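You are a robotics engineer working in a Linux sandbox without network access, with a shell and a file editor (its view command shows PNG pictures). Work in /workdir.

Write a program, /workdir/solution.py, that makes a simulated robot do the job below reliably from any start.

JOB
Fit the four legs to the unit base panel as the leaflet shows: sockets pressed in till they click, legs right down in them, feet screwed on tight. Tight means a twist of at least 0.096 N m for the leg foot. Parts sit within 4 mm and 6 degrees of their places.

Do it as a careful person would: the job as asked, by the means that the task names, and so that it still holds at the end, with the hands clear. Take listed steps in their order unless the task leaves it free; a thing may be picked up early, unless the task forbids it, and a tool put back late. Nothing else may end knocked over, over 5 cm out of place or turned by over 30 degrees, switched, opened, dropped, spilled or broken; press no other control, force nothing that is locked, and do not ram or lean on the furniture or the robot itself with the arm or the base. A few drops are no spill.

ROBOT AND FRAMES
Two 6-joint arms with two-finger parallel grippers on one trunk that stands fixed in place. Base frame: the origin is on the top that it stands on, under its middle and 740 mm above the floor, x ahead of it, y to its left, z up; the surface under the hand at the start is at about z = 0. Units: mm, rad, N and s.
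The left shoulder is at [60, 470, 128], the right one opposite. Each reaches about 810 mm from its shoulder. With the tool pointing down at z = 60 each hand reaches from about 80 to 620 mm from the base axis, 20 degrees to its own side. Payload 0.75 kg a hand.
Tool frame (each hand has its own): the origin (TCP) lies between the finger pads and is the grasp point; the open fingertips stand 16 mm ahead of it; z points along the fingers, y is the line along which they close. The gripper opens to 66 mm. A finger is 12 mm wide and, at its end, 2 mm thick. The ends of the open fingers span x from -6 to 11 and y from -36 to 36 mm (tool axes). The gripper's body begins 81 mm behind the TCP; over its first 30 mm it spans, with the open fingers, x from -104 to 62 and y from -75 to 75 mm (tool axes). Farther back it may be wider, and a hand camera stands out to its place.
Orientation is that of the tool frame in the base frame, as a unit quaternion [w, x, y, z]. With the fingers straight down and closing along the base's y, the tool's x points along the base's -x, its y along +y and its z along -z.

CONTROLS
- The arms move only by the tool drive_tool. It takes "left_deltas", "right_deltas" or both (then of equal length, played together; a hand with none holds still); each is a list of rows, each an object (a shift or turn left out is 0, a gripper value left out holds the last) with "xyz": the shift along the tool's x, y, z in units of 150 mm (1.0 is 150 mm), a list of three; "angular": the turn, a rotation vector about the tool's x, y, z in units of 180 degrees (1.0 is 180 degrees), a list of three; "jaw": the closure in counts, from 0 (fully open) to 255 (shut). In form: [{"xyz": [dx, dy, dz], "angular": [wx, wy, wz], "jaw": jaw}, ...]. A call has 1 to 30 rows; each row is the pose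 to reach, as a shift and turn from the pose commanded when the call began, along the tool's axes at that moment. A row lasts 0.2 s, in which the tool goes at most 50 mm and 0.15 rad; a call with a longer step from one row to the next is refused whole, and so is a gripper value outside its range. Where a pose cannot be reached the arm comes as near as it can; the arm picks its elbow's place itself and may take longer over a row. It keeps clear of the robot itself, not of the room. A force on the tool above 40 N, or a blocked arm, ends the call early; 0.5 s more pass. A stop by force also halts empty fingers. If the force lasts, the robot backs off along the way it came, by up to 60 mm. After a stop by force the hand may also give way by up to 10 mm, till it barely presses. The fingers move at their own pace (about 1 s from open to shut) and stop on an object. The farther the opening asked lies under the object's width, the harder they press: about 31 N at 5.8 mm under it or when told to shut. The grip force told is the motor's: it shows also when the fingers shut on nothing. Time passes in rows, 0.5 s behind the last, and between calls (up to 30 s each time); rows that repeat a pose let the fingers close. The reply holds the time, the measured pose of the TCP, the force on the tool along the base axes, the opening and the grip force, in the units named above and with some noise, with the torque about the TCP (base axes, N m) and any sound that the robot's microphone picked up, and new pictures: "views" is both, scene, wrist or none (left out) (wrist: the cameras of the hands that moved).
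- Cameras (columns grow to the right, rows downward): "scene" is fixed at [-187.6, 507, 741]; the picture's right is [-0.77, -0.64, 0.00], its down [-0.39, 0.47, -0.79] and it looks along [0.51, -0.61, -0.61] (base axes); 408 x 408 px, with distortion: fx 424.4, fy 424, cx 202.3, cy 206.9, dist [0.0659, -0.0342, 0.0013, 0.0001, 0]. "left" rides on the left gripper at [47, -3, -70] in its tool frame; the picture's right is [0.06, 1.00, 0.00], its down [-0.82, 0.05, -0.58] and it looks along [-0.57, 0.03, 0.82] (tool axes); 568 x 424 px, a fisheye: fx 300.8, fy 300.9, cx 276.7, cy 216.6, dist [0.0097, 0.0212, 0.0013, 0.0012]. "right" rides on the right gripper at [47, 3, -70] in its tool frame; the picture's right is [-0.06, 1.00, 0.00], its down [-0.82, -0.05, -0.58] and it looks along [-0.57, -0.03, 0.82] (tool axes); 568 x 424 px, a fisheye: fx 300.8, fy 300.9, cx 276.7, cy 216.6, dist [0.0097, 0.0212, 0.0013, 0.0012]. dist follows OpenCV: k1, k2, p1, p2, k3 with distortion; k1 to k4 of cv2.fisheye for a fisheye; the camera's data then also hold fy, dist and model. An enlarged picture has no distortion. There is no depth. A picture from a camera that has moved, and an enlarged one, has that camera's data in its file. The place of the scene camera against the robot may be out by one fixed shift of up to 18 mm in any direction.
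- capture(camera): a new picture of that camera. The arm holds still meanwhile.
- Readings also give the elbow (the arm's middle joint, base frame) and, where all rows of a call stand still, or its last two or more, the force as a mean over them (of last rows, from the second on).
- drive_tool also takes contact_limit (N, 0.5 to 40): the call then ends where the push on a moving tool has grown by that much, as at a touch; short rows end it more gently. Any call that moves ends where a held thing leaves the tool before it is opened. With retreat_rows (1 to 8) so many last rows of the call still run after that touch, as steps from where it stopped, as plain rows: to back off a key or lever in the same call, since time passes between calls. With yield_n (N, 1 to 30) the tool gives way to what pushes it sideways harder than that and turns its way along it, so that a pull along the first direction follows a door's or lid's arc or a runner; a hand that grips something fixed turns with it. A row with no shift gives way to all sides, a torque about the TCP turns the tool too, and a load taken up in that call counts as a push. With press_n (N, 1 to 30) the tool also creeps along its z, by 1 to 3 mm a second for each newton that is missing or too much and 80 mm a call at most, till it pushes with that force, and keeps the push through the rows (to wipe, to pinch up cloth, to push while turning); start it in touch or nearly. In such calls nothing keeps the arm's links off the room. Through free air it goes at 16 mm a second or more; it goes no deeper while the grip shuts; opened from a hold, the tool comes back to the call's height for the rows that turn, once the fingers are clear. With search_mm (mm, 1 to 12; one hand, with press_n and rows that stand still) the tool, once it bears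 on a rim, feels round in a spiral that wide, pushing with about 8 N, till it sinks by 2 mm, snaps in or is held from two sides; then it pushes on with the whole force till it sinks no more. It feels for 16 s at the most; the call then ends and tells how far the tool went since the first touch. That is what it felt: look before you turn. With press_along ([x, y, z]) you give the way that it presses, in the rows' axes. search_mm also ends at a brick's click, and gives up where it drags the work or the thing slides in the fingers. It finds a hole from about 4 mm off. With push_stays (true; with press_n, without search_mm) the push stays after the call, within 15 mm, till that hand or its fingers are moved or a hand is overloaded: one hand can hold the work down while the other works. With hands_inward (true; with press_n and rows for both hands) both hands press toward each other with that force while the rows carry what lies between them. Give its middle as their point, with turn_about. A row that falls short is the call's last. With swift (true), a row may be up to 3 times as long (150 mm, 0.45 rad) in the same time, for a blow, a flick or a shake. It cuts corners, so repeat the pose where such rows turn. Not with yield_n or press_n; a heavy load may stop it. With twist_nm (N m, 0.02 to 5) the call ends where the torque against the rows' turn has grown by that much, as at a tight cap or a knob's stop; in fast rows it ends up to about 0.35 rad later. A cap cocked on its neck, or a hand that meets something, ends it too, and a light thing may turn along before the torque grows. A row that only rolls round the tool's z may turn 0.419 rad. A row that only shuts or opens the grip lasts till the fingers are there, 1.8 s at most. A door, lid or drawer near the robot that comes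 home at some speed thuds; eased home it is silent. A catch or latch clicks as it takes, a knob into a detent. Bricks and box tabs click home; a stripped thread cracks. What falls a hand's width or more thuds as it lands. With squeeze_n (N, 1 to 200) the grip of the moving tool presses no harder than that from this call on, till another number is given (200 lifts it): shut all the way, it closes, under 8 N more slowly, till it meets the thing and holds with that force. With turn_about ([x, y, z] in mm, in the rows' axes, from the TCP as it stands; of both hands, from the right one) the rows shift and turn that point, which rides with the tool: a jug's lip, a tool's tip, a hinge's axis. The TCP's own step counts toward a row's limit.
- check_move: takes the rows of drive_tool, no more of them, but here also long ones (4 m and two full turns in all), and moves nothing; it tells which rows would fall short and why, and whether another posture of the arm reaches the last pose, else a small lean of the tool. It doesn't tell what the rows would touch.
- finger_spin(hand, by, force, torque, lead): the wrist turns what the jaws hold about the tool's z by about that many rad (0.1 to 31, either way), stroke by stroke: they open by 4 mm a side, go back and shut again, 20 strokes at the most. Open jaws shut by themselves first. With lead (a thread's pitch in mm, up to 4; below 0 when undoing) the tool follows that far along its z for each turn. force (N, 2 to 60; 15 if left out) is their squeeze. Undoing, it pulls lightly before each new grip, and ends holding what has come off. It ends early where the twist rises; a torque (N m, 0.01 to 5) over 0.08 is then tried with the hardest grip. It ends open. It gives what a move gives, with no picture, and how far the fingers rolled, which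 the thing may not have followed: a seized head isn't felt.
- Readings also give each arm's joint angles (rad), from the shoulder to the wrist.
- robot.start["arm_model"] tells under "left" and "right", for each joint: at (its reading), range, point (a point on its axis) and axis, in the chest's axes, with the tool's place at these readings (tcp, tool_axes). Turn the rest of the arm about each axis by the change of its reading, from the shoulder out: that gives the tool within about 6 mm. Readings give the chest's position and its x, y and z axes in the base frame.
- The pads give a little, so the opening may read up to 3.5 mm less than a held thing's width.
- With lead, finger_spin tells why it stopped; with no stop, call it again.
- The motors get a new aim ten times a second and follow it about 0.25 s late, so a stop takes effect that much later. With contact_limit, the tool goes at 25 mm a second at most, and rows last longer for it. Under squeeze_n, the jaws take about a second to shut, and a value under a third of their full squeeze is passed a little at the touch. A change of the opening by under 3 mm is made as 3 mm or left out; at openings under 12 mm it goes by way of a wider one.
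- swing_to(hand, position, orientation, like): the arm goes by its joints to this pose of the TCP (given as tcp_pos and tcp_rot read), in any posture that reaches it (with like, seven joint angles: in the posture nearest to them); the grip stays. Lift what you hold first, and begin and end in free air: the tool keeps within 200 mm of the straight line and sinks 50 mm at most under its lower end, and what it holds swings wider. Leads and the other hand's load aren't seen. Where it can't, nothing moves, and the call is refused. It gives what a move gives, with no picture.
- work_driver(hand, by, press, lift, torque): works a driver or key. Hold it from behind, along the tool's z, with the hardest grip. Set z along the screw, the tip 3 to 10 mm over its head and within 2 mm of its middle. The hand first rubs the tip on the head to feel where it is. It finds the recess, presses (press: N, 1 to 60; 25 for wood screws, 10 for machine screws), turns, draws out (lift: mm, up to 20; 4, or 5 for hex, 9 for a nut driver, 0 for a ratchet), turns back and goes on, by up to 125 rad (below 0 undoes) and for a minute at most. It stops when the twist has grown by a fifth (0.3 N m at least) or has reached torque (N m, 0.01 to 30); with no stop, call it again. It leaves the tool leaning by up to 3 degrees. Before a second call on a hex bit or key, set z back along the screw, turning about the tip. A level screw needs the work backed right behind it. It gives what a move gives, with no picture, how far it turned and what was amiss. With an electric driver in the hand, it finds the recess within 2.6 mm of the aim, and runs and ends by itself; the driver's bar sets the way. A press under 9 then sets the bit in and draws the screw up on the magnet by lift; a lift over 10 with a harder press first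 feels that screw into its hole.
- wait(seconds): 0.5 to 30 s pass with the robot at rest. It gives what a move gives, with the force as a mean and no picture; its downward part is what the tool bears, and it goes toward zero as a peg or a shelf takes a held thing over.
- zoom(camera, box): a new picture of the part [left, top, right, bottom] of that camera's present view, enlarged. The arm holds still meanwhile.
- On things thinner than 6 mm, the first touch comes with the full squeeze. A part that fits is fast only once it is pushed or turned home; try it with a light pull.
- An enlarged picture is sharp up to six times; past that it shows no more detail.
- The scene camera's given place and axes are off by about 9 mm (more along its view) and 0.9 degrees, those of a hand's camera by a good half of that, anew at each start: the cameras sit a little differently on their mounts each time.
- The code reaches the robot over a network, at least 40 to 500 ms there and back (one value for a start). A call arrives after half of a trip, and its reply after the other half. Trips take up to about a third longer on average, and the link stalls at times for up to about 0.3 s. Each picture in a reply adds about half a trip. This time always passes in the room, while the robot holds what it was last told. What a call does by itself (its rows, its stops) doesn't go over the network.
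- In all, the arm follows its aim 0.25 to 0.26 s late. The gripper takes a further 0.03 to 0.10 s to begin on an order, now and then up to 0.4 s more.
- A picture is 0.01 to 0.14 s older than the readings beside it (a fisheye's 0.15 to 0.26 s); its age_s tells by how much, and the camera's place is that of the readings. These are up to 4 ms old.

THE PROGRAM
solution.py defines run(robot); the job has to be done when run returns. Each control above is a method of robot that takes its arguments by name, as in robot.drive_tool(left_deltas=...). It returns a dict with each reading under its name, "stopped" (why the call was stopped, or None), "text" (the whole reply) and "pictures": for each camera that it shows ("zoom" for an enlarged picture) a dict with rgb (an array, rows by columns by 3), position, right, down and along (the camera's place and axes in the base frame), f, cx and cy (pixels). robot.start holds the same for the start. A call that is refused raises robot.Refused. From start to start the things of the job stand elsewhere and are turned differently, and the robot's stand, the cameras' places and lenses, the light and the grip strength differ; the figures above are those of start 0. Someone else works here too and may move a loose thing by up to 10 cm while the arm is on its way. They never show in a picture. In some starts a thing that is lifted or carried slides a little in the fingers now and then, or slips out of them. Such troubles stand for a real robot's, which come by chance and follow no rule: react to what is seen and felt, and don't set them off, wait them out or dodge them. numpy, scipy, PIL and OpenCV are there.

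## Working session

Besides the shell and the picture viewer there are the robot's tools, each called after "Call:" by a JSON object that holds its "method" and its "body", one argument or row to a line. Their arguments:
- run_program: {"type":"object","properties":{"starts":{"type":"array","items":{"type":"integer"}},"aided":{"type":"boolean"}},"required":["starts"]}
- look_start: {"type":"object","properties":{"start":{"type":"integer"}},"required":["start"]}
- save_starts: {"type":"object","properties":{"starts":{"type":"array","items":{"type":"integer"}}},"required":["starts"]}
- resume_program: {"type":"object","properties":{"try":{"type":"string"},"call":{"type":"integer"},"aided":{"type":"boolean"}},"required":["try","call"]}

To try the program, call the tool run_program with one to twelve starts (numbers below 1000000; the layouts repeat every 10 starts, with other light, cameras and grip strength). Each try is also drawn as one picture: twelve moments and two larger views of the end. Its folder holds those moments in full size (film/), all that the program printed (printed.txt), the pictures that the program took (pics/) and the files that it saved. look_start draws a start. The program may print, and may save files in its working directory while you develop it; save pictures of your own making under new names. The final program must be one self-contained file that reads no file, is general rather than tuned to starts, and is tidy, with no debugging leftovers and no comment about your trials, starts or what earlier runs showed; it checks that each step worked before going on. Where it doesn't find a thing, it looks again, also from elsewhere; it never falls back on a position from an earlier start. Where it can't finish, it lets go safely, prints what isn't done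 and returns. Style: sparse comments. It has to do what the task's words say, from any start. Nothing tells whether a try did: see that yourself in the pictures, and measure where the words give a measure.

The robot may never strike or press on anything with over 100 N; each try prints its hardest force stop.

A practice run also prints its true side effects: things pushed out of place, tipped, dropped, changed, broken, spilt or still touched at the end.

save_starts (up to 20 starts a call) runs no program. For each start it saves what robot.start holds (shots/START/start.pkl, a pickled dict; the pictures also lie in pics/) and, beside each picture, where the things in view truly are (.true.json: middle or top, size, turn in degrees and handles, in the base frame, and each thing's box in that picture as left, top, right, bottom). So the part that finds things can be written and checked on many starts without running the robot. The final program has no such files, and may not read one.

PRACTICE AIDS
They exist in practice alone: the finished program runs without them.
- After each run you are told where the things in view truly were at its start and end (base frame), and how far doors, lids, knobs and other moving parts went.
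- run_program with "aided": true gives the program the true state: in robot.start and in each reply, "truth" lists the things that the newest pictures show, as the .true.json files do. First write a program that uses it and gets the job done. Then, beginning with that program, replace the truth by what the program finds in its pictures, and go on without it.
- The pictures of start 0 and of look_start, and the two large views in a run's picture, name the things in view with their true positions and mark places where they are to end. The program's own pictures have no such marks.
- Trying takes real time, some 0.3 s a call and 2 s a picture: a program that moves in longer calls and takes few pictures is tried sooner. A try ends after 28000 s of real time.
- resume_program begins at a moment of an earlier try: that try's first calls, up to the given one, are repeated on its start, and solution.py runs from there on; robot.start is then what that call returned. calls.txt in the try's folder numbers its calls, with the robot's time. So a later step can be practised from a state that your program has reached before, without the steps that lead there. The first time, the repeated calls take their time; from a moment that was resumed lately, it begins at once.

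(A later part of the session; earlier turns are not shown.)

View /workdir/v/ma.png

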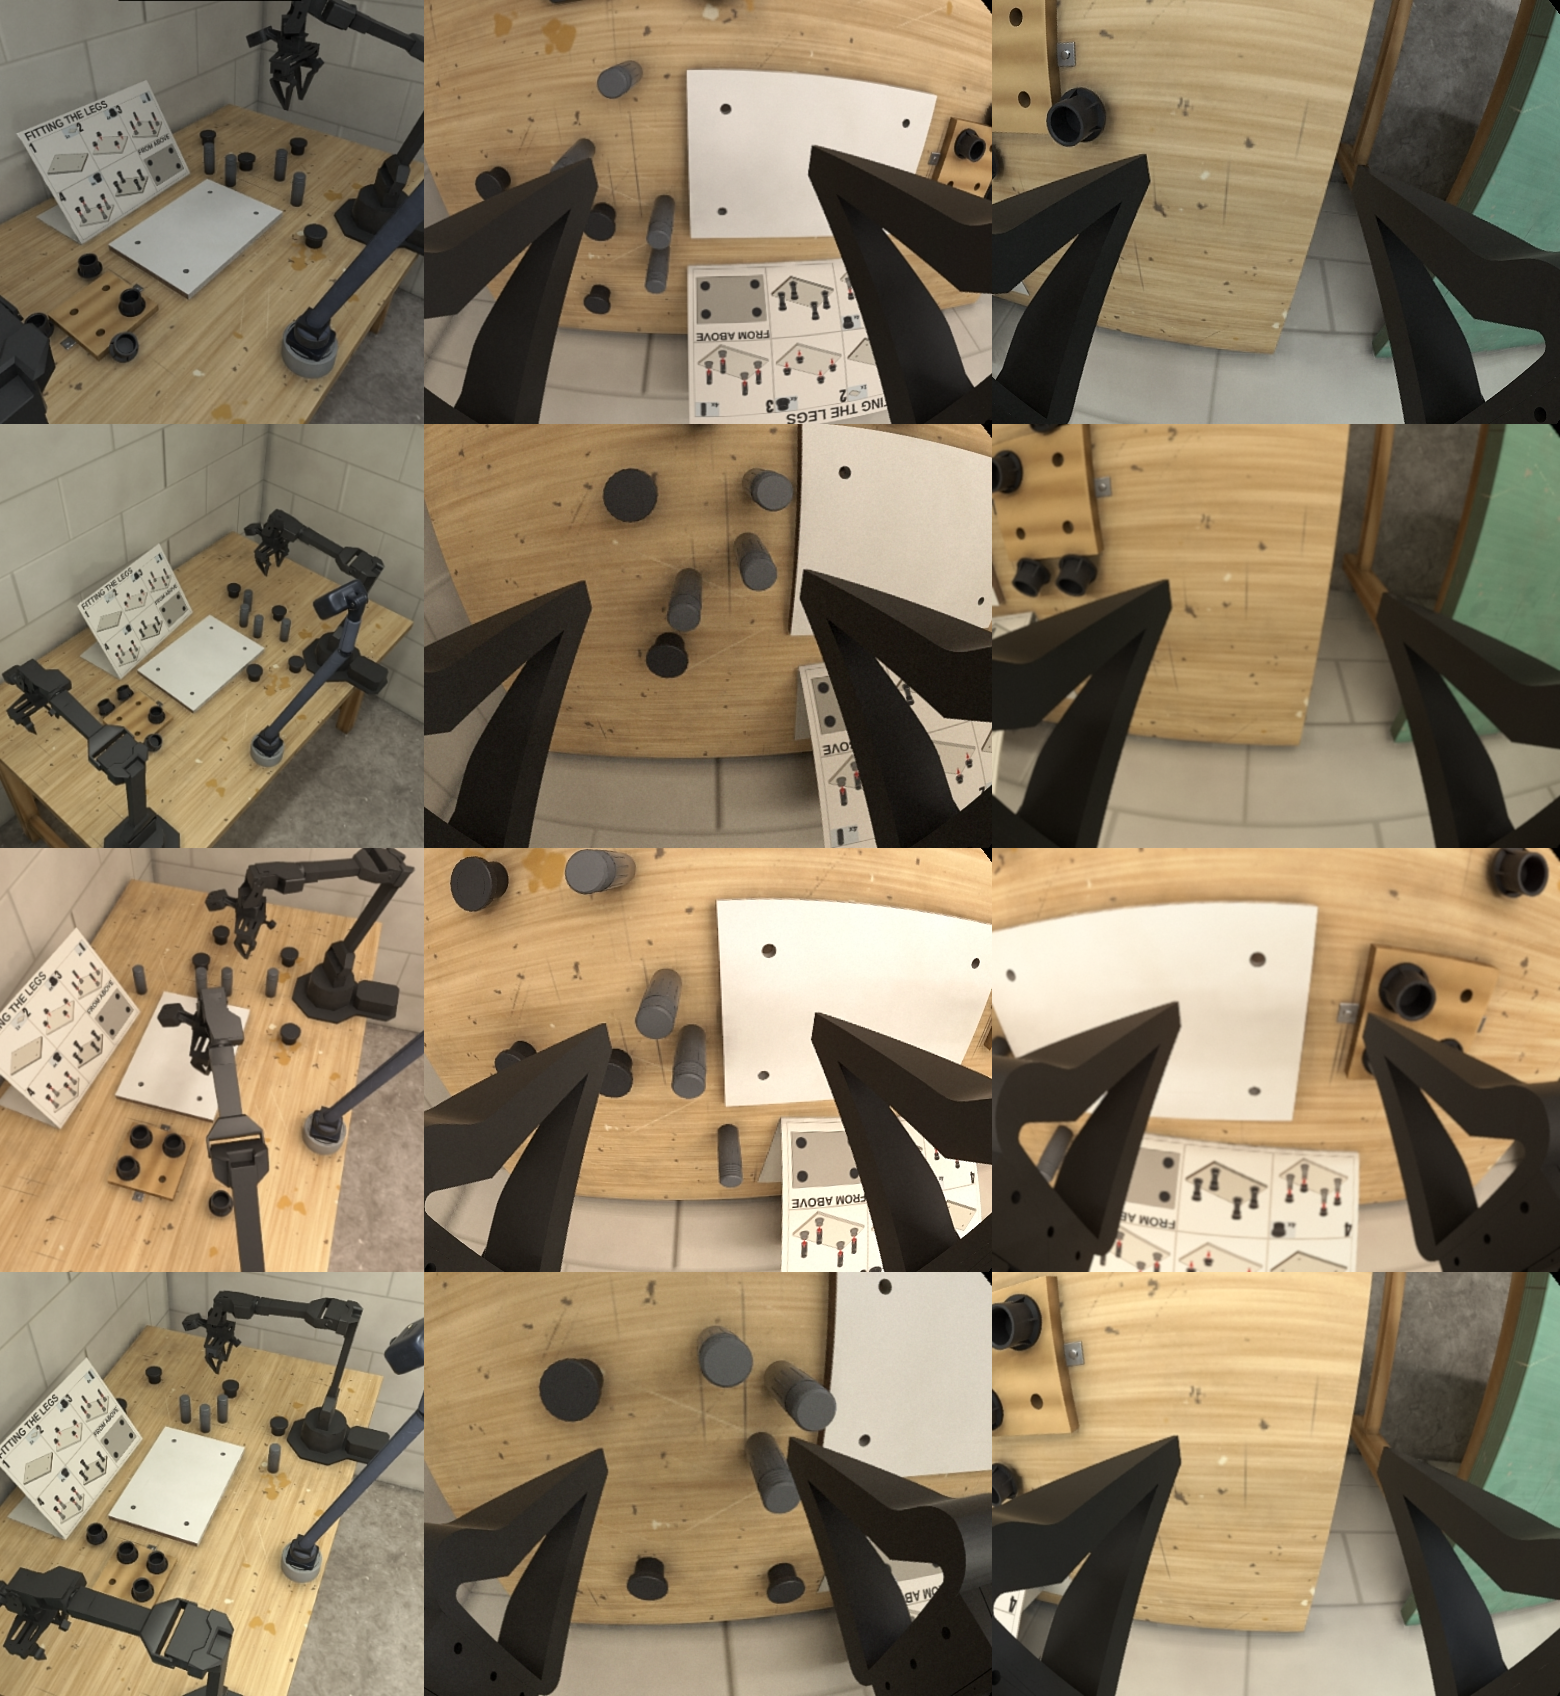

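View /workdir/v/mb.png

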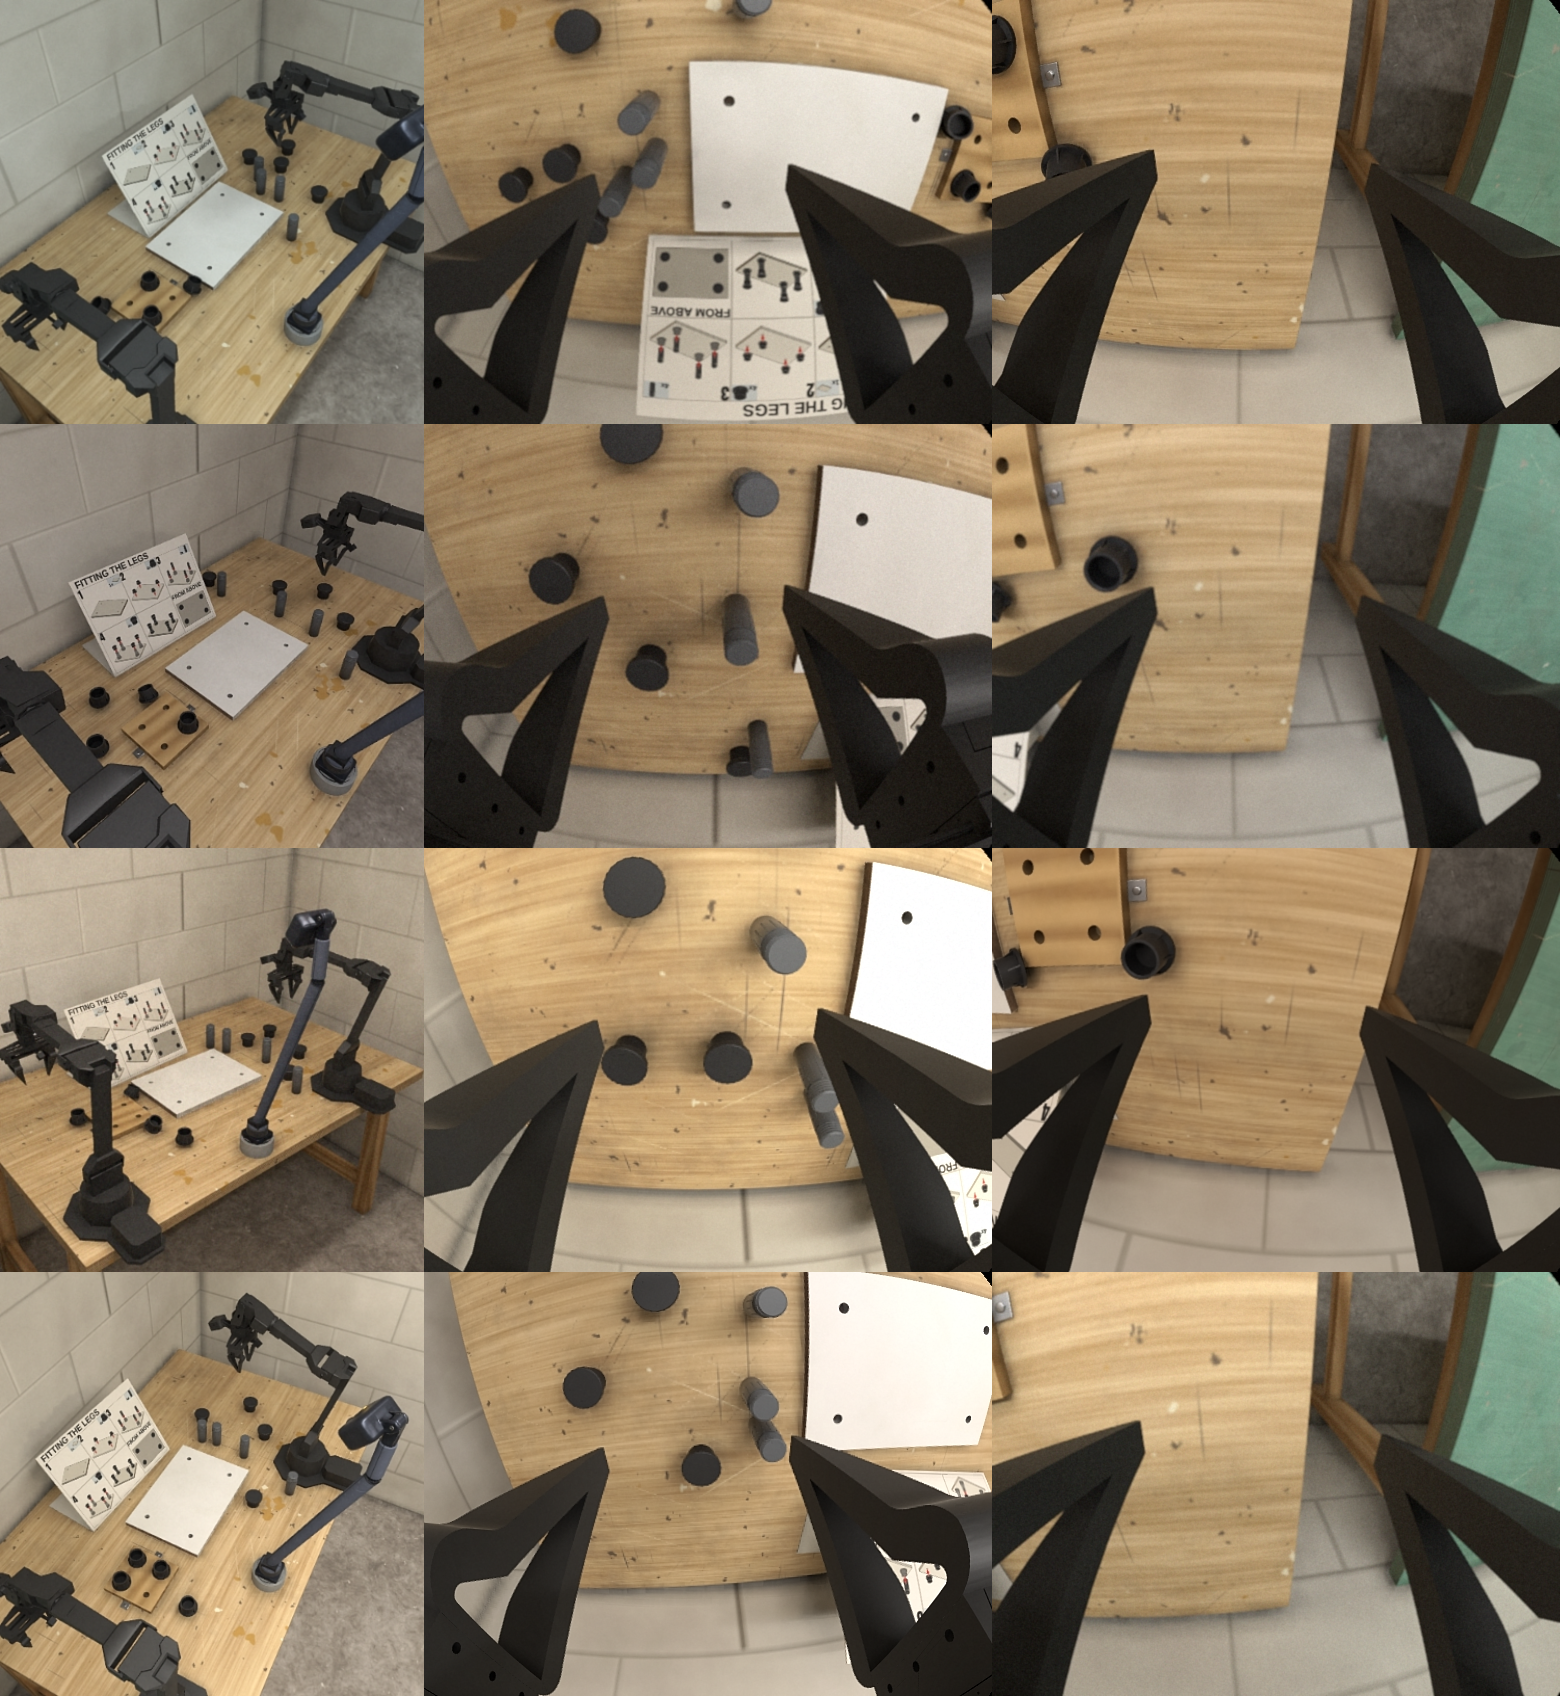

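View /workdir/v/mc.png

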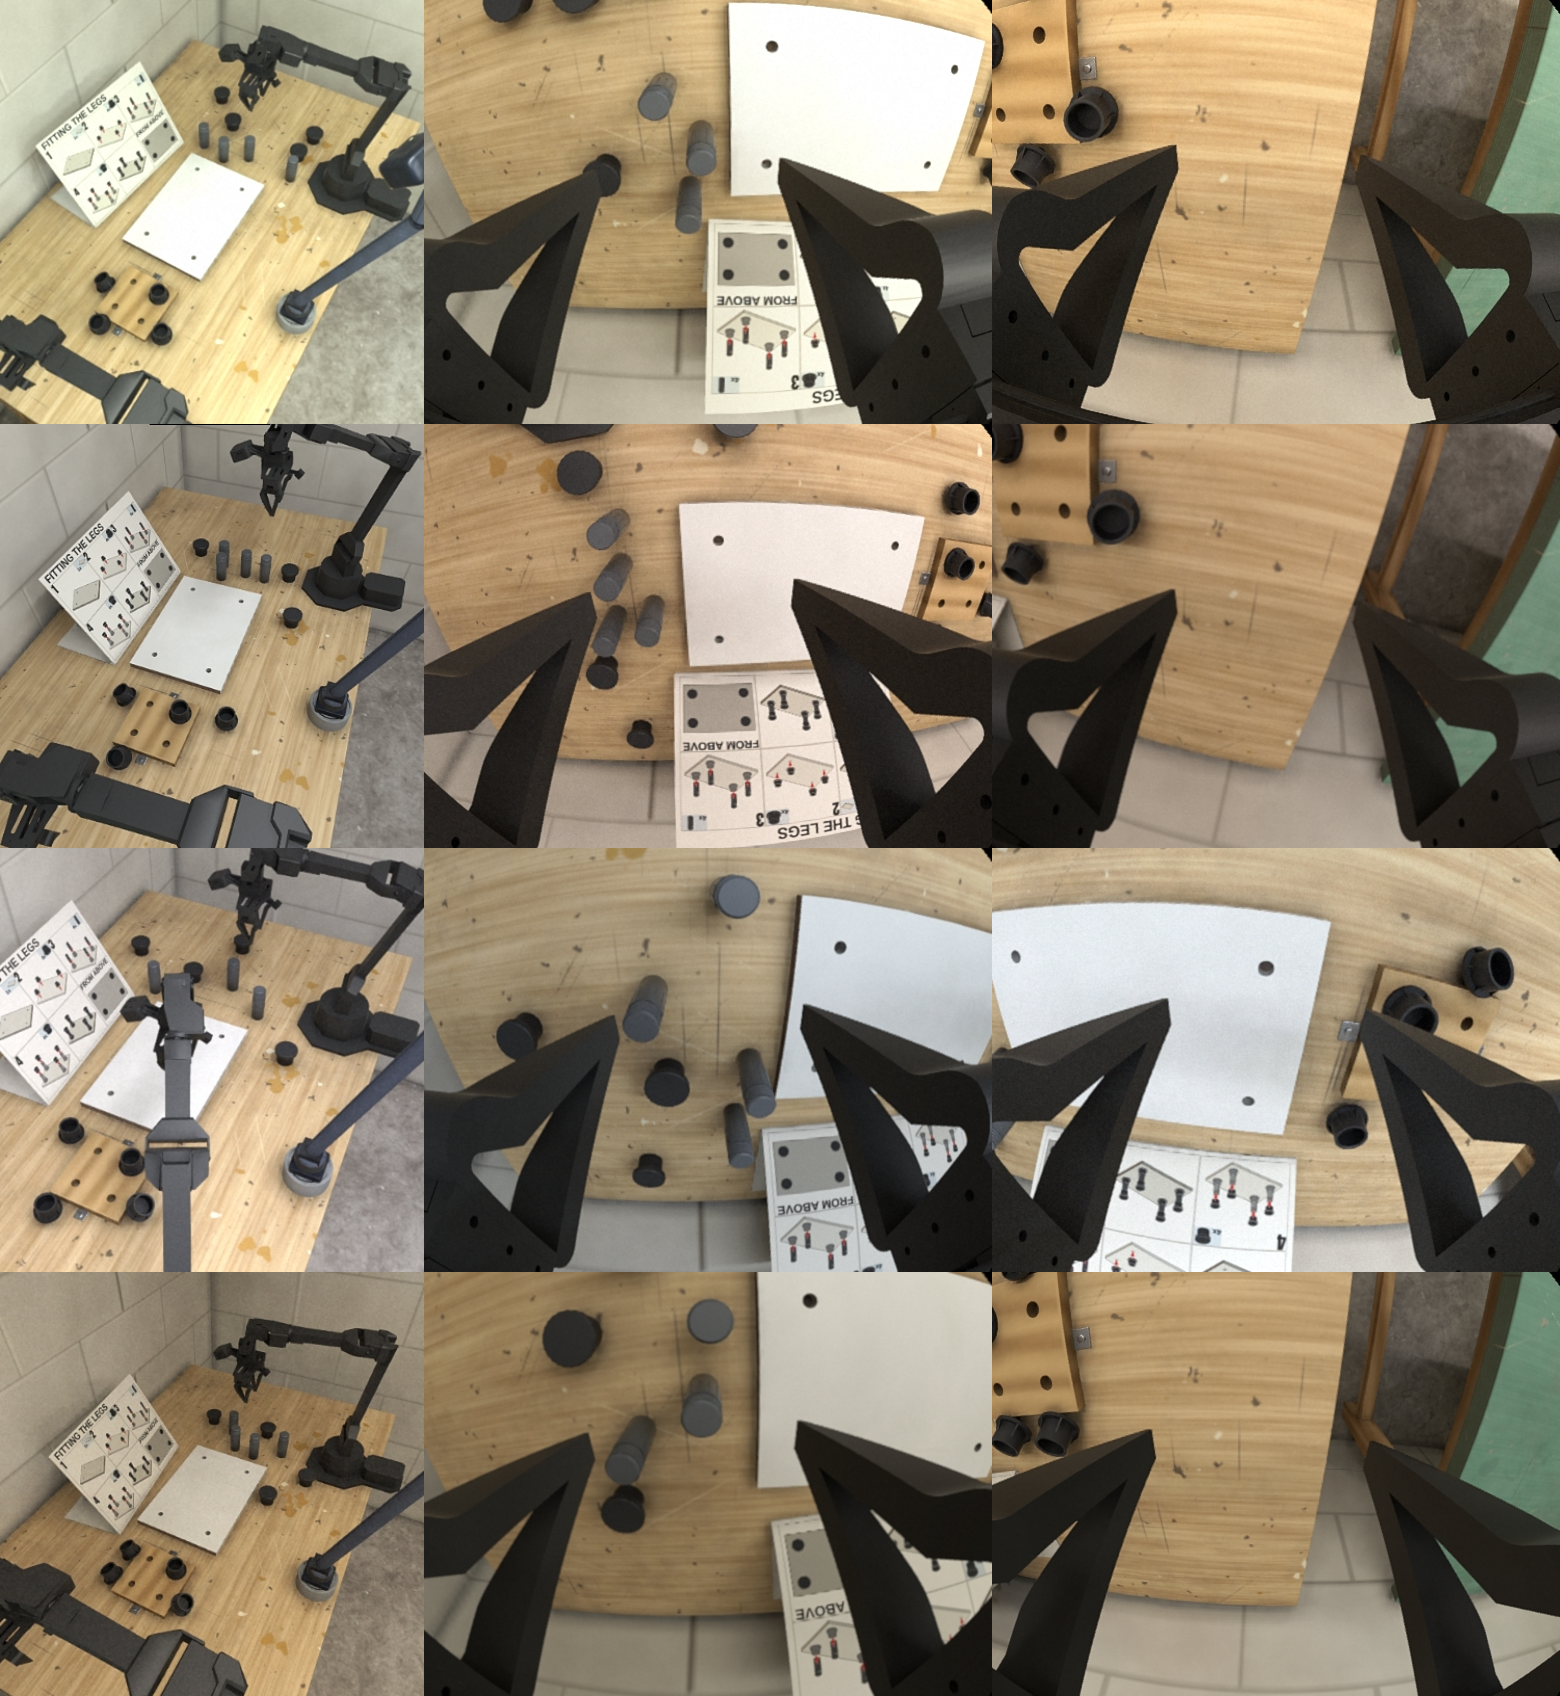

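```bash
cd /workdir; python3 -c "
import json,pickle
for s in range(20):
    th={}
    for c in ('scene','right','left'):
        for t in json.load(open(f'shots/{s}/pics/000_{c}.true.json'))['things']:
            th[(t['name'],tuple(t['centre']))]=t
    d=pickle.load(open(f'shots/{s}/start.pkl','rb'))
    print('==',s,'L',d['left_tcp_pos'],'R',d['right_tcp_pos'],d['chest position'])
    for n in sorted(set(k[0] for k in th)):
        l=[t for k,t in th.items() if k[0]==n]
        print('  ',n,l[0]['size'],' '.join('(%d,%d,%d y%d t%d)'%(*t['centre'],t['yaw'],t['tilt']) for t in l))
"
```

```text
== 0 L [395.9, 470.1, 204.5] R [265.7, -323.7, 342.4] [-0.1, 0.0, 128.1]
   leg foot [56.0, 56.0, 41.0] (417,-670,21 y-141 t0) (149,-296,21 y-32 t0) (493,-486,21 y-34 t0) (689,-534,21 y80 t0)
   leg socket [56.0, 56.0, 44.0] (439,293,22 y123 t0) (501,120,22 y113 t0) (274,215,22 y-89 t29) (338,138,28 y-90 t0)
   unit base panel [380.0, 264.0, 18.0] (400,-150,9 y-90 t0)
   unit leg [34.0, 34.0, 96.0] (376,-496,48 y143 t0) (270,-415,48 y-88 t0) (475,-380,48 y-103 t0) (568,-394,48 y-180 t0)
== 1 L [396.7, 469.9, 277.7] R [347.5, -444.3, 281.5] [0.1, -0.0, 128.1]
   leg foot [56.0, 56.0, 41.0] (135,-345,21 y62 t0) (218,-217,21 y174 t0) (551,-507,21 y157 t0) (338,-520,21 y-51 t0)
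   leg socket [56.0, 56.0, 44.0] (483,222,22 y-99 t29) (483,141,22 y5 t29) (275,213,22 y-97 t29) (338,138,28 y-90 t0)
   unit base panel [380.0, 264.0, 18.0] (400,-150,9 y-90 t0)
   unit leg [34.0, 34.0, 96.0] (252,-438,48 y76 t0) (337,-387,48 y-113 t0) (412,-398,48 y125 t0) (453,-471,48 y-70 t0)
== 2 L [289.8, -0.5, 211.8] R [286.4, -351.9, 245.5] [-0.1, 0.0, 128.2]
   leaflet [420.0, 193.0, 265.0] (698,-58,133 y-97 t0)
   leg foot [56.0, 56.0, 41.0] (202,-580,21 y84 t0) (139,-276,21 y-113 t0) (459,-481,21 y156 t0) (434,-619,21 y-167 t0)
   leg socket [56.0, 56.0, 44.0] (422,222,28 y-90 t0) (422,138,28 y-90 t0) (192,240,22 y-131 t0) (338,138,28 y-90 t0)
   unit base panel [380.0, 264.0, 18.0] (400,-150,9 y-90 t0)
   unit leg [34.0, 34.0, 96.0] (227,-432,48 y-118 t0) (355,-399,48 y173 t0) (426,-377,48 y-100 t0) (604,-337,48 y-77 t0)
== 3 L [395.8, 470.3, 204.7] R [395.8, -470.7, 205.2] [-0.0, 0.0, 128.1]
   leg foot [56.0, 56.0, 41.0] (198,-459,21 y25 t0) (705,-360,21 y14 t0) (401,-577,21 y-80 t0) (670,-554,21 y111 t0)
   leg socket [56.0, 56.0, 44.0] (528,110,22 y168 t0) (422,138,28 y-90 t0) (338,222,28 y-90 t0) (338,138,28 y-90 t0)
   unit base panel [380.0, 264.0, 18.0] (400,-150,9 y-90 t0)
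   unit leg [34.0, 34.0, 96.0] (165,-298,48 y-123 t0) (380,-447,48 y-68 t0) (415,-386,48 y92 t0) (490,-405,48 y-150 t0)
== 4 L [395.3, 469.4, 204.4] R [277.5, -313.3, 332.3] [0.0, 0.0, 128.0]
   leg foot [56.0, 56.0, 41.0] (215,-477,21 y-84 t0) (435,-640,21 y-5 t0) (400,-537,21 y0 t0) (519,-511,21 y-135 t0)
   leg socket [56.0, 56.0, 44.0] (476,278,22 y62 t29) (422,138,28 y-90 t0) (338,222,28 y-90 t0) (316,73,22 y0 t29)
   unit base panel [380.0, 264.0, 18.0] (400,-150,9 y-90 t0)
   unit leg [34.0, 34.0, 96.0] (196,-270,48 y128 t0) (323,-399,48 y66 t0) (393,-393,48 y-89 t0) (436,-444,48 y-97 t0)
== 5 L [395.7, 469.3, 233.9] R [312.9, -453.6, 238.3] [-0.1, -0.0, 127.8]
   leg foot [56.0, 56.0, 41.0] (238,-519,21 y58 t0) (379,-631,21 y-54 t0) (516,-536,21 y61 t0) (751,-400,21 y142 t0)
   leg socket [56.0, 56.0, 44.0] (580,241,22 y-153 t0) (490,144,22 y72 t29) (458,333,22 y-174 t0) (338,138,28 y-90 t0)
   unit base panel [380.0, 264.0, 18.0] (400,-150,9 y-90 t0)
   unit leg [34.0, 34.0, 96.0] (125,-312,48 y107 t0) (292,-416,48 y36 t0) (436,-423,48 y-101 t0) (668,-377,48 y80 t0)
== 6 L [395.9, 470.5, 249.2] R [334.9, -452.5, 255.0] [-0.0, -0.1, 128.0]
   leg foot [56.0, 56.0, 41.0] (493,-436,21 y91 t0) (217,-371,21 y28 t0) (297,-518,21 y-110 t0) (494,-559,21 y-135 t0)
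   leg socket [56.0, 56.0, 44.0] (445,339,22 y-98 t0) (461,130,22 y169 t29) (153,149,22 y-20 t0) (266,180,22 y128 t29)
   unit base panel [380.0, 264.0, 18.0] (400,-100,9 y-90 t0)
   unit leg [34.0, 34.0, 96.0] (134,-322,48 y-169 t0) (351,-395,48 y-82 t0) (505,-333,48 y151 t0) (572,-308,48 y-151 t0)
== 7 L [395.7, 468.9, 204.7] R [330.7, -490.0, 336.3] [-0.0, -0.1, 128.1]
   leg foot [56.0, 56.0, 41.0] (241,-530,21 y90 t0) (152,-230,21 y-56 t0) (487,-497,21 y-47 t0) (350,-642,21 y95 t0)
   leg socket [56.0, 56.0, 44.0] (372,222,28 y-90 t0) (372,138,28 y-90 t0) (164,198,22 y167 t0) (288,138,28 y-90 t0)
   unit leg [34.0, 34.0, 96.0] (61,-328,48 y-172 t0) (269,-408,48 y168 t0) (384,-418,48 y-102 t0) (439,-407,48 y-96 t0)
== 8 L [396.2, 470.4, 204.7] R [338.3, -382.8, 306.9] [-0.1, 0.0, 127.9]
   leg foot [56.0, 56.0, 41.0] (233,-506,21 y-119 t0) (576,-613,21 y-146 t0) (480,-521,21 y-7 t0) (221,-599,21 y70 t0)
   leg socket [56.0, 56.0, 44.0] (426,283,23 y25 t14) (486,181,22 y-68 t29) (271,225,22 y-172 t0) (338,138,28 y-90 t0)
   unit base panel [380.0, 264.0, 18.0] (400,-150,9 y-90 t0)
   unit leg [34.0, 34.0, 96.0] (215,-415,48 y-108 t0) (367,-423,48 y-151 t0) (435,-379,48 y-87 t0) (520,-400,48 y-100 t0)
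== 9 L [395.9, 470.3, 204.4] R [261.2, -327.2, 344.1] [0.0, 0.0, 128.0]
   leg foot [56.0, 56.0, 41.0] (211,-461,21 y87 t0) (156,-269,21 y154 t0) (531,-490,21 y-36 t0) (705,-452,21 y65 t0)
   leg socket [56.0, 56.0, 44.0] (424,291,22 y-125 t29) (491,138,22 y-7 t29) (227,113,22 y84 t0) (338,138,28 y-90 t0)
   unit base panel [380.0, 264.0, 18.0] (400,-150,9 y-90 t0)
   unit leg [34.0, 34.0, 96.0] (285,-426,48 y-65 t0) (350,-430,48 y-62 t0) (433,-450,48 y100 t0) (420,-389,48 y-63 t0)
== 10 L [289.9, -10.2, 211.6] R [307.5, -443.6, 246.2] [0.1, -0.0, 128.0]
   leaflet [420.0, 193.0, 265.0] (698,-135,133 y-89 t0)
   leg foot [56.0, 56.0, 41.0] (417,-670,21 y-141 t0) (149,-296,21 y-32 t0) (493,-486,21 y-34 t0) (689,-534,21 y80 t0)
   leg socket [56.0, 56.0, 44.0] (439,293,22 y123 t0) (501,120,22 y113 t0) (274,215,22 y-89 t29) (338,138,28 y-90 t0)
   unit base panel [380.0, 264.0, 18.0] (400,-150,9 y-90 t0)
   unit leg [34.0, 34.0, 96.0] (376,-496,48 y143 t0) (270,-415,48 y-88 t0) (475,-380,48 y-103 t0) (568,-394,48 y-180 t0)
== 11 L [396.7, 469.8, 243.3] R [369.1, -393.1, 247.2] [0.0, 0.0, 128.0]
   leaflet [420.0, 193.0, 265.0] (670,-97,133 y-84 t0)
   leg foot [56.0, 56.0, 41.0] (135,-345,21 y62 t0) (218,-217,21 y174 t0) (551,-507,21 y157 t0) (338,-520,21 y-51 t0)
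   leg socket [56.0, 56.0, 44.0] (483,222,22 y-99 t29) (483,141,22 y5 t29) (275,213,22 y-97 t29) (338,138,28 y-90 t0)
   unit base panel [380.0, 264.0, 18.0] (400,-150,9 y-90 t0)
   unit leg [34.0, 34.0, 96.0] (252,-438,48 y76 t0) (337,-387,48 y-113 t0) (412,-398,48 y125 t0) (453,-471,48 y-70 t0)
== 12 L [396.3, 469.7, 241.0] R [251.3, -367.3, 244.0] [0.1, 0.0, 128.0]
   leg foot [56.0, 56.0, 41.0] (202,-580,21 y84 t0) (139,-276,21 y-113 t0) (459,-481,21 y156 t0) (434,-619,21 y-167 t0)
   leg socket [56.0, 56.0, 44.0] (422,222,28 y-90 t0) (422,138,28 y-90 t0) (192,240,22 y-131 t0) (338,138,28 y-90 t0)
   unit base panel [380.0, 264.0, 18.0] (400,-150,9 y-90 t0)
   unit leg [34.0, 34.0, 96.0] (227,-432,48 y-118 t0) (355,-399,48 y173 t0) (426,-377,48 y-100 t0) (604,-337,48 y-77 t0)
== 13 L [290.1, -2.3, 212.3] R [395.7, -470.7, 209.3] [0.1, -0.1, 128.1]
   leaflet [420.0, 193.0, 265.0] (689,-71,133 y-93 t0)
   leg foot [56.0, 56.0, 41.0] (198,-459,21 y25 t0) (705,-360,21 y14 t0) (401,-577,21 y-80 t0) (670,-554,21 y111 t0)
   leg socket [56.0, 56.0, 44.0] (528,110,22 y168 t0) (422,138,28 y-90 t0) (338,222,28 y-90 t0) (338,138,28 y-90 t0)
   unit base panel [380.0, 264.0, 18.0] (400,-150,9 y-90 t0)
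   unit leg [34.0, 34.0, 96.0] (165,-298,48 y-123 t0) (380,-447,48 y-68 t0) (415,-386,48 y92 t0) (490,-405,48 y-150 t0)
== 14 L [395.7, 469.5, 204.9] R [306.0, -409.6, 303.8] [-0.0, -0.2, 128.1]
   leaflet [420.0, 193.0, 265.0] (649,-212,133 y-90 t0)
   leg foot [56.0, 56.0, 41.0] (215,-477,21 y-84 t0) (435,-640,21 y-5 t0) (400,-537,21 y0 t0) (519,-511,21 y-135 t0)
   leg socket [56.0, 56.0, 44.0] (476,278,22 y62 t29) (422,138,28 y-90 t0) (338,222,28 y-90 t0) (316,73,22 y0 t29)
   unit base panel [380.0, 264.0, 18.0] (400,-150,9 y-90 t0)
   unit leg [34.0, 34.0, 96.0] (196,-270,48 y128 t0) (323,-399,48 y66 t0) (392,-393,48 y-89 t0) (436,-444,48 y-97 t0)
== 15 L [396.6, 469.0, 273.2] R [323.3, -335.7, 277.5] [-0.1, 0.0, 128.0]
   leg foot [56.0, 56.0, 41.0] (238,-519,21 y58 t0) (379,-631,21 y-54 t0) (515,-536,21 y61 t0) (750,-400,21 y142 t0)
   leg socket [56.0, 56.0, 44.0] (580,241,22 y-153 t0) (490,144,22 y72 t29) (458,333,22 y-174 t0) (338,138,28 y-90 t0)
   unit base panel [380.0, 264.0, 18.0] (400,-150,9 y-90 t0)
   unit leg [34.0, 34.0, 96.0] (125,-312,48 y107 t0) (292,-416,48 y36 t0) (436,-423,48 y-101 t0) (668,-377,48 y80 t0)
== 16 L [395.7, 470.6, 204.0] R [315.8, -437.3, 318.0] [0.0, -0.2, 128.1]
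   leg foot [56.0, 56.0, 41.0] (493,-436,21 y91 t0) (217,-371,21 y28 t0) (297,-518,21 y-110 t0) (494,-559,21 y-135 t0)
   leg socket [56.0, 56.0, 44.0] (445,339,22 y-98 t0) (461,129,22 y169 t29) (153,149,22 y-20 t0) (266,180,22 y128 t29)
   unit leg [34.0, 34.0, 96.0] (134,-322,48 y-169 t0) (350,-395,48 y-82 t0) (505,-333,48 y151 t0) (572,-308,48 y-151 t0)
== 17 L [290.0, -1.5, 212.2] R [342.1, -436.5, 272.5] [0.2, -0.1, 128.0]
   leaflet [420.0, 193.0, 265.0] (634,-107,133 y-95 t0)
   leg foot [56.0, 56.0, 41.0] (241,-530,21 y90 t0) (152,-230,21 y-56 t0) (487,-497,21 y-47 t0) (350,-642,21 y95 t0)
   leg socket [56.0, 56.0, 44.0] (372,222,28 y-90 t0) (372,138,28 y-90 t0) (164,198,22 y167 t0) (288,138,28 y-90 t0)
   unit base panel [380.0, 264.0, 18.0] (350,-150,9 y-90 t0)
   unit leg [34.0, 34.0, 96.0] (61,-328,48 y-172 t0) (269,-408,48 y168 t0) (384,-418,48 y-102 t0) (439,-407,48 y-96 t0)
== 18 L [396.0, 470.4, 204.7] R [315.6, -410.8, 338.7] [-0.1, -0.1, 127.8]
   leg foot [56.0, 56.0, 41.0] (233,-506,21 y-119 t0) (576,-613,21 y-146 t0) (480,-520,21 y-7 t0) (221,-599,21 y70 t0)
   leg socket [56.0, 56.0, 44.0] (425,283,23 y25 t14) (486,182,22 y-68 t29) (271,225,22 y-172 t0) (338,138,28 y-90 t0)
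   unit base panel [380.0, 264.0, 18.0] (400,-150,9 y-90 t0)
   unit leg [34.0, 34.0, 96.0] (215,-415,48 y-108 t0) (367,-423,48 y-151 t0) (435,-379,48 y-87 t0) (520,-400,48 y-100 t0)
== 19 L [397.0, 470.2, 268.0] R [365.4, -473.8, 272.6] [0.1, 0.2, 127.9]
   leg foot [56.0, 56.0, 41.0] (211,-461,21 y87 t0) (156,-269,21 y154 t0) (531,-490,21 y-36 t0) (705,-453,21 y65 t0)
   leg socket [56.0, 56.0, 44.0] (424,291,22 y-125 t29) (491,138,22 y-7 t29) (227,113,22 y84 t0) (338,138,28 y-90 t0)
   unit base panel [380.0, 264.0, 18.0] (400,-150,9 y-90 t0)
   unit leg [34.0, 34.0, 96.0] (285,-426,48 y-65 t0) (350,-430,48 y-62 t0) (433,-450,48 y100 t0) (420,-389,48 y-63 t0)
```

```bash
cd /workdir; cat > solution.py <<'EOF'
import numpy as np, pickle
def run(robot):
    print(dir(robot))
    r=robot.zoom(camera='scene',box=[10,70,190,250]); print(r['text']); print({k:(v if k!='rgb' else v.shape) for k,v in r['pictures']['zoom'].items()})
    r=robot.zoom(camera='right',box=[260,255,460,424]); print({k:(v if k!='rgb' else v.shape) for k,v in r['pictures']['zoom'].items()})
    r=robot.zoom(camera='scene',box=[60,270,160,370])
    r=robot.zoom(camera='scene',box=[185,115,305,215])
    r=robot.zoom(camera='left',box=[40,70,130,160]); print(r.get('truth'))
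    r=robot.check_move(right_deltas=[{'xyz':[-216/150,314/150,300/150]}]); print(r)
    r=robot.check_move(right_deltas=[{'xyz':[-1,0,0]}]); print(r)
    r=robot.wait(seconds=1); print(r)
    r=robot.drive_tool(right_deltas=[{'xyz':[0,0,0.2]}]*4,views='wrist'); print({k:v for k,v in r.items() if k!='pictures'})
EOF
```

```text
(no output)
```

Call:
{"method": "run_program", "body": {
  "starts": [0],
  "aided": true
}}

```text
start 0: the program ran to its end; ended at 6 s after 9 calls; force stops 0; side effects: none; picture: runs/002_start0/film.png
truly, at the start (base frame, mm): unit leg middle [376.0, -496.0, 48.0], turned 143.0 degrees; unit leg middle [270.0, -415.0, 48.0], turned -88.0 degrees; unit leg middle [475.0, -380.0, 48.0], turned -103.0 degrees; unit leg middle [568.0, -394.0, 48.0], turned -180.0 degrees; leg socket middle [439.0, 293.0, 22.0], turned 123.0 degrees; leg foot middle [417.0, -670.0, 21.0], turned -141.0 degrees; leg socket middle [501.0, 120.0, 22.0], turned 113.0 degrees; leg foot middle [149.0, -296.0, 21.0], turned -32.0 degrees; leg socket middle [274.0, 215.0, 22.0], turned -89.0 degrees; leg foot middle [493.0, -486.0, 21.0], turned -34.0 degrees; leg socket middle [338.0, 138.0, 28.0], turned -90.0 degrees; leg foot middle [689.0, -534.0, 21.0], turned 80.0 degrees; unit base panel middle [400.0, -150.0, 9.0], turned -90.0 degrees
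truly, at the end (base frame, mm): unit leg middle [376.0, -496.0, 48.0], turned 143.0 degrees; unit leg middle [270.0, -415.0, 48.0], turned -88.0 degrees; unit leg middle [475.0, -380.0, 48.0], turned -103.0 degrees; unit leg middle [568.0, -394.0, 48.0], turned -180.0 degrees; leg socket middle [439.0, 293.0, 22.0], turned 123.0 degrees; leg foot middle [417.0, -670.0, 21.0], turned -141.0 degrees; leg socket middle [501.0, 120.0, 22.0], turned 113.0 degrees; leg foot middle [149.0, -296.0, 21.0], turned -32.0 degrees; leg socket middle [274.0, 215.0, 22.0], turned -89.0 degrees; leg foot middle [493.0, -486.0, 21.0], turned -34.0 degrees; leg socket middle [338.0, 138.0, 28.0], turned -90.0 degrees; leg foot middle [689.0, -534.0, 21.0], turned 80.0 degrees; unit base panel middle [400.0, -150.0, 9.0], turned -90.0 degrees
left_moment': [0.05, -0.25, -0.02], 'left_width': 66.0, 'left_finger_force': 0.0, 'left_joint angles': [0.0, -0.068, 0.0, 1.73, -0.002, 1.491, -0.003], 'left_elbow': [99.2, 469.9, 431.1], 'right_tcp_pos': [267.9, -321.9, 309.8], 'right_tcp_rot': [-0.011, 0.0, 1.0, -0.009], 'right_wrist_force': [11.3, 5.1, 8.5], 'right_mean force': [10.19, 6.01, 8.36], 'right_moment': [-0.2, 0.26, 0.0], 'right_width': 66.0, 'right_finger_force': 0.0, 'right_joint angles': [0.62, -0.291, 0.0, 1.602, 0.0, 1.859, 0.618], 'right_elbow': [36.0, -486.9, 432.0], "right joints allow a turn about the tool's z of": [2.443, -3.665], 'chest position': [-0.1, 0.0, 128.1], 'chest axes': [[1.0, 0.0, 0.0], [0.0, 1.0, 0.0], [0.0, 0.0, 1.0]], 'truth': [{'name': 'unit leg', 'centre': [376.0, -496.0, 48.0], 'size': [34.0, 34.0, 96.0], 'yaw': 143.0, 'tilt': 0, 'foot_top_z': [0.0, 96.0]}, {'name': 'unit leg', 'centre': [270.0, -415.0, 48.0], 'size': [34.0, 34.0, 96.0], 'yaw': -88.0, 'tilt':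 0, 'foot_top_z': [0.0, 96.0]}, {'name': 'unit leg', 'centre': [475.0, -380.0, 48.0], 'size': [34.0, 34.0, 96.0], 'yaw': -103.0, 'tilt': 0, 'foot_top_z': [0.0, 96.0]}, {'name': 'unit leg', 'centre': [568.0, -394.0, 48.0], 'size': [34.0, 34.0, 96.0], 'yaw': -180.0, 'tilt': 0, 'foot_top_z': [0.0, 96.0]}, {'name': 'leg socket', 'centre': [439.0, 293.0, 22.0], 'size': [56.0, 56.0, 44.0], 'yaw': 123.0, 'tilt': 0, 'foot_top_z': [0.0, 44.0]}, {'name': 'leg foot', 'centre': [417.0, -670.0, 21.0], 'size': [56.0, 56.0, 41.0], 'yaw': -141.0, 'tilt': 0, 'foot_top_z': [0.0, 41.0]}, {'name': 'leg socket', 'centre': [501.0, 120.0, 22.0], 'size': [56.0, 56.0, 44.0], 'yaw': 113.0, 'tilt': 0, 'foot_top_z': [0.0, 44.0]}, {'name': 'leg foot', 'centre': [149.0, -296.0, 21.0], 'size': [56.0, 56.0, 41.0], 'yaw': -32.0, 'tilt': 0, 'foot_top_z': [0.0, 41.0]}, {'name': 'leg socket', 'centre': [274.0, 215.0, 22.0], 'size': [56.0, 56.0, 44.0], 'yaw': -89.0, 'tilt': 29, 'foot_top_z': [-13.0, 57.0]}, {'name': 'leg foot', 'centre': [493.0, -486.0, 21.0], 'size': [56.0, 56.0, 41.0], 'yaw': -34.0, 'tilt': 0, 'foot_top_z': [0.0, 41.0]}, {'name': 'leg socket', 'centre': [338.0, 138.0, 28.0], 'size': [56.0, 56.0, 44.0], 'yaw': -90.0, 'tilt': 0, 'foot_top_z': [6.0, 50.0]}, {'name': 'leg foot', 'centre': [689.0, -534.0, 21.0], 'size': [56.0, 56.0, 41.0], 'yaw': 80.0, 'tilt': 0, 'foot_top_z': [0.0, 41.0]}, {'name': 'unit base panel', 'centre': [400.0, -150.0, 9.0], 'size': [380.0, 264.0, 18.0], 'yaw': -90.0, 'tilt': 0, 'foot_top_z': [0.0, 18.0]}]}
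```

```bash
cd /workdir; ls -R runs/002_start0; cut -c1-900 runs/002_start0/printed.txt | head -60; cat runs/002_start0/calls.txt
```

```text
runs/002_start0:
calls.txt
film
film.png
pics
printed.txt
solution.py

runs/002_start0/film:
00_0s.png
01_0s.png
02_0s.png
03_5s.png
04_5s.png
05_5s.png
06_5s.png
07_5s.png
08_5s.png
09_6s.png
10_6s.png
11_6s.png

runs/002_start0/pics:
000_left.json
000_left.png
000_right.json
000_right.png
000_scene.json
000_scene.png
001_zoom.json
001_zoom.png
002_zoom.json
002_zoom.png
003_zoom.json
003_zoom.png
004_zoom.json
004_zoom.png
005_zoom.json
005_zoom.png
009_right.json
009_right.png
['Refused', '__class__', '__delattr__', '__dict__', '__dir__', '__doc__', '__eq__', '__firstlineno__', '__format__', '__ge__', '__getattr__', '__getattribute__', '__getstate__', '__gt__', '__hash__', '__init__', '__init_subclass__', '__le__', '__lt__', '__module__', '__ne__', '__new__', '__reduce__', '__reduce_ex__', '__repr__', '__setattr__', '__sizeof__', '__static_attributes__', '__str__', '__subclasshook__', '__weakref__', '_answer', '_n', 'start']
2.27 times; it has an f, cx and cy of its own
{'position': array([-187.6,  507. ,  741. ]), 'right': array([-0.7694, -0.6388,  0.    ]), 'down': array([-0.3876,  0.4668, -0.7949]), 'along': array([ 0.5078, -0.6116, -0.6067]), 'f': 965.1, 'cx': 433.9, 'cy': 309.9, 'age_s': 0.075, 'rgb': (408, 408, 3)}
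{'position': array([ 219.5, -319.4,  412.4]), 'right': array([ 0.061 ,  0.9981, -0.005 ]), 'down': array([ 0.8195, -0.0472,  0.5712]), 'along': array([ 0.5698, -0.0389, -0.8209]), 'f': 631.5, 'cx': 41.3, 'cy': -54.4, 'age_s': 0.207, 'rgb': (568, 568, 3)}
[{'name': 'unit leg', 'centre': [376.0, -496.0, 48.0], 'size': [34.0, 34.0, 96.0], 'yaw': 143.0, 'tilt': 0, 'foot_top_z': [0.0, 96.0]}, {'name': 'unit leg', 'centre': [270.0, -415.0, 48.0], 'size': [34.0, 34.0, 96.0], 'yaw': -88.0, 'tilt': 0, 'foot_top_z': [0.0, 96.0]}, {'name': 'unit leg', 'centre': [475.0, -380.0, 48.0], 'size': [34.0, 34.0, 96.0], 'yaw': -103.0, 'tilt': 0, 'foot_top_z': [0.0, 96.0]}, {'name': 'unit leg', 'centre': [568.0, -394.0, 48.0], 'size': [34.0, 34.0, 96.0], 'yaw': -180.0, 'tilt': 0, 'foot_top_z': [0.0, 96.0]}, {'name': 'leg socket', 'centre': [439.0, 293.0, 22.0], 'size': [56.0, 56.0, 44.0], 'yaw': 123.0, 'tilt': 0, 'foot_top_z': [0.0, 44.0]}, {'name': 'leg foot', 'centre': [417.0, -670.0, 21.0], 'size': [56.0, 56.0, 41.0], 'yaw': -141.0, 'tilt': 0, 'foot_top_z': [0.0, 41.0]}, {'name': 'leg socket', 'centre': [501.0, 120.0, 22.0], 'size': [56.0, 56.0, 44.0], 'y
{'stopped': None, 'text': 'right hand would fall short: row 1 (row 1: the arm is stretched; short by 44.0 mm and 0.0 rad; no clear posture reaches the last pose from here; it does with the tool turned by [0.524, 0.0, 0.0] rad about the base axes)', 'right hand would fall short': 'row 1 (row 1: the arm is stretched; short by 44.0 mm and 0.0 rad; no clear posture reaches the last pose from here; it does with the tool turned by [0.524, 0.0, 0.0] rad about the base axes)', 'truth': [{'name': 'unit leg', 'centre': [376.0, -496.0, 48.0], 'size': [34.0, 34.0, 96.0], 'yaw': 143.0, 'tilt': 0, 'foot_top_z': [0.0, 96.0]}, {'name': 'unit leg', 'centre':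 [270.0, -415.0, 48.0], 'size': [34.0, 34.0, 96.0], 'yaw': -88.0, 'tilt': 0, 'foot_top_z': [0.0, 96.0]}, {'name': 'unit leg', 'centre': [475.0, -380.0, 48.0], 'size': [34.0, 34.0, 96.0], 'yaw': -103.0, 'tilt': 0, 'foot_top_z': [0.0, 96.0]}, {'name': '
{'stopped': None, 'text': 'every row is in reach', 'every row is in reach': '', 'truth': [{'name': 'unit leg', 'centre': [376.0, -496.0, 48.0], 'size': [34.0, 34.0, 96.0], 'yaw': 143.0, 'tilt': 0, 'foot_top_z': [0.0, 96.0]}, {'name': 'unit leg', 'centre': [270.0, -415.0, 48.0], 'size': [34.0, 34.0, 96.0], 'yaw': -88.0, 'tilt': 0, 'foot_top_z': [0.0, 96.0]}, {'name': 'unit leg', 'centre': [475.0, -380.0, 48.0], 'size': [34.0, 34.0, 96.0], 'yaw': -103.0, 'tilt': 0, 'foot_top_z': [0.0, 96.0]}, {'name': 'unit leg', 'centre': [568.0, -394.0, 48.0], 'size': [34.0, 34.0, 96.0], 'yaw': -180.0, 'tilt': 0, 'foot_top_z': [0.0, 96.0]}, {'name': 'leg socket', 'centre': [439.0, 293.0, 22.0], 'size': [56.0, 56.0, 44.0], 'yaw': 123.0, 'tilt': 0, 'foot_top_z': [0.0, 44.0]}, {'name': 'leg foot', 'centre': [417.0, -670.0, 21.0], 'size': [56.0, 56.0, 41.0], 'yaw': -141.0, 'tilt': 0, 'foot_top_z': [0.0, 41.0
{'stopped': None, 'text': 't: 3.9\nleft_tcp_pos: [395.8, 470.2, 204.6]\nleft_tcp_rot: [-0.004, 0.002, 1.0, 0.001]\nleft_wrist_force: [-0.2, 0.0, -1.5]\nleft_mean force: [-0.68, -0.25, -1.11]\nleft_moment: [0.04, -0.27, -0.01]\nleft_width: 66.0\nleft_finger_force: 0.1\nleft_joint angles: [0.0, -0.068, 0.0, 1.73, -0.002, 1.491, -0.003]\nleft_elbow: [99.2, 469.9, 431.1]\nright_tcp_pos: [265.6, -323.8, 342.4]\nright_tcp_rot: [-0.003, 0.0, 1.0, -0.003]\nright_wrist_force: [-1.0, -1.4, -2.5]\nright_mean force: [-1.36, -0.3, -2.05]\nright_moment: [0.14, -0.24, -0.04]\nright_width: 66.0\nright_finger_force: 0.1\nright_joint angles: [0.62, -0.279, 0.0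, 1.477, 0.0, 1.953, 0.618]\nright_elbow: [38.9, -485.0, 433.0]\nchest position: [-0.1, 0.0, 128.1]\nchest axes: [[1.0, 0.0, 0.0], [0.0, 1.0, 0.0], [0.0, 0.0, 1.0]]', 't': 3.9, 'left_tcp_pos': [395.8, 470.2, 204.6], 'left_tcp_rot': [-0.004, 0.002, 1.
{'stopped': None, 'text': "t: 5.4\nleft_tcp_pos: [395.7, 470.2, 204.6]\nleft_tcp_rot: [-0.004, 0.002, 1.0, 0.001]\nleft_wrist_force: [-0.5, -0.6, -1.0]\nleft_mean force: [-0.47, -0.55, -0.89]\nleft_moment: [0.05, -0.25, -0.02]\nleft_width: 66.0\nleft_finger_force: 0.0\nleft_joint angles: [0.0, -0.068, 0.0, 1.73, -0.002, 1.491, -0.003]\nleft_elbow: [99.2, 469.9, 431.1]\nright_tcp_pos: [267.9, -321.9, 309.8]\nright_tcp_rot: [-0.011, 0.0, 1.0, -0.009]\nright_wrist_force: [11.3, 5.1, 8.5]\nright_mean force: [10.19, 6.01, 8.36]\nright_moment: [-0.2, 0.26, 0.0]\nright_width: 66.0\nright_finger_force: 0.0\nright_joint angles: [0.62, -0.291, 0.0, 1.602, 0.0, 1.859, 0.618]\nright_elbow: [36.0, -486.9, 432.0]\nright joints allow a turn about the tool's z of: [2.443, -3.665]\nchest position: [-0.1, 0.0, 128.1]\nchest axes: [[1.0, 0.0, 0.0], [0.0, 1.0, 0.0], [0.0, 0.0, 1.0]]", 't': 5.4, 'left_tcp_po
1 0.2 s zoom
2 0.5 s zoom
3 0.8 s zoom
4 1.2 s zoom
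5 1.5 s zoom
6 1.9 s check_move
7 2.1 s check_move
8 3.9 s wait
9 5.4 s drive_tool
```

```bash
cd /workdir; python3 -c "
import cv2,numpy as np
ims=[cv2.resize(cv2.imread(f'runs/002_start0/pics/00{i}_zoom.png'),(640,640),interpolation=cv2.INTER_CUBIC) for i in range(1,6)]
ims[1]=ims[1][::-1,::-1]
ims=[np.clip((i/255.)**0.7*255,0,255).astype(np.uint8) for i in ims]
cv2.imwrite('v/z.png',np.vstack([np.hstack(ims[:3]),np.hstack(ims[3:]+[ims[0]*0])]))
"
```

```text
(no output)
```

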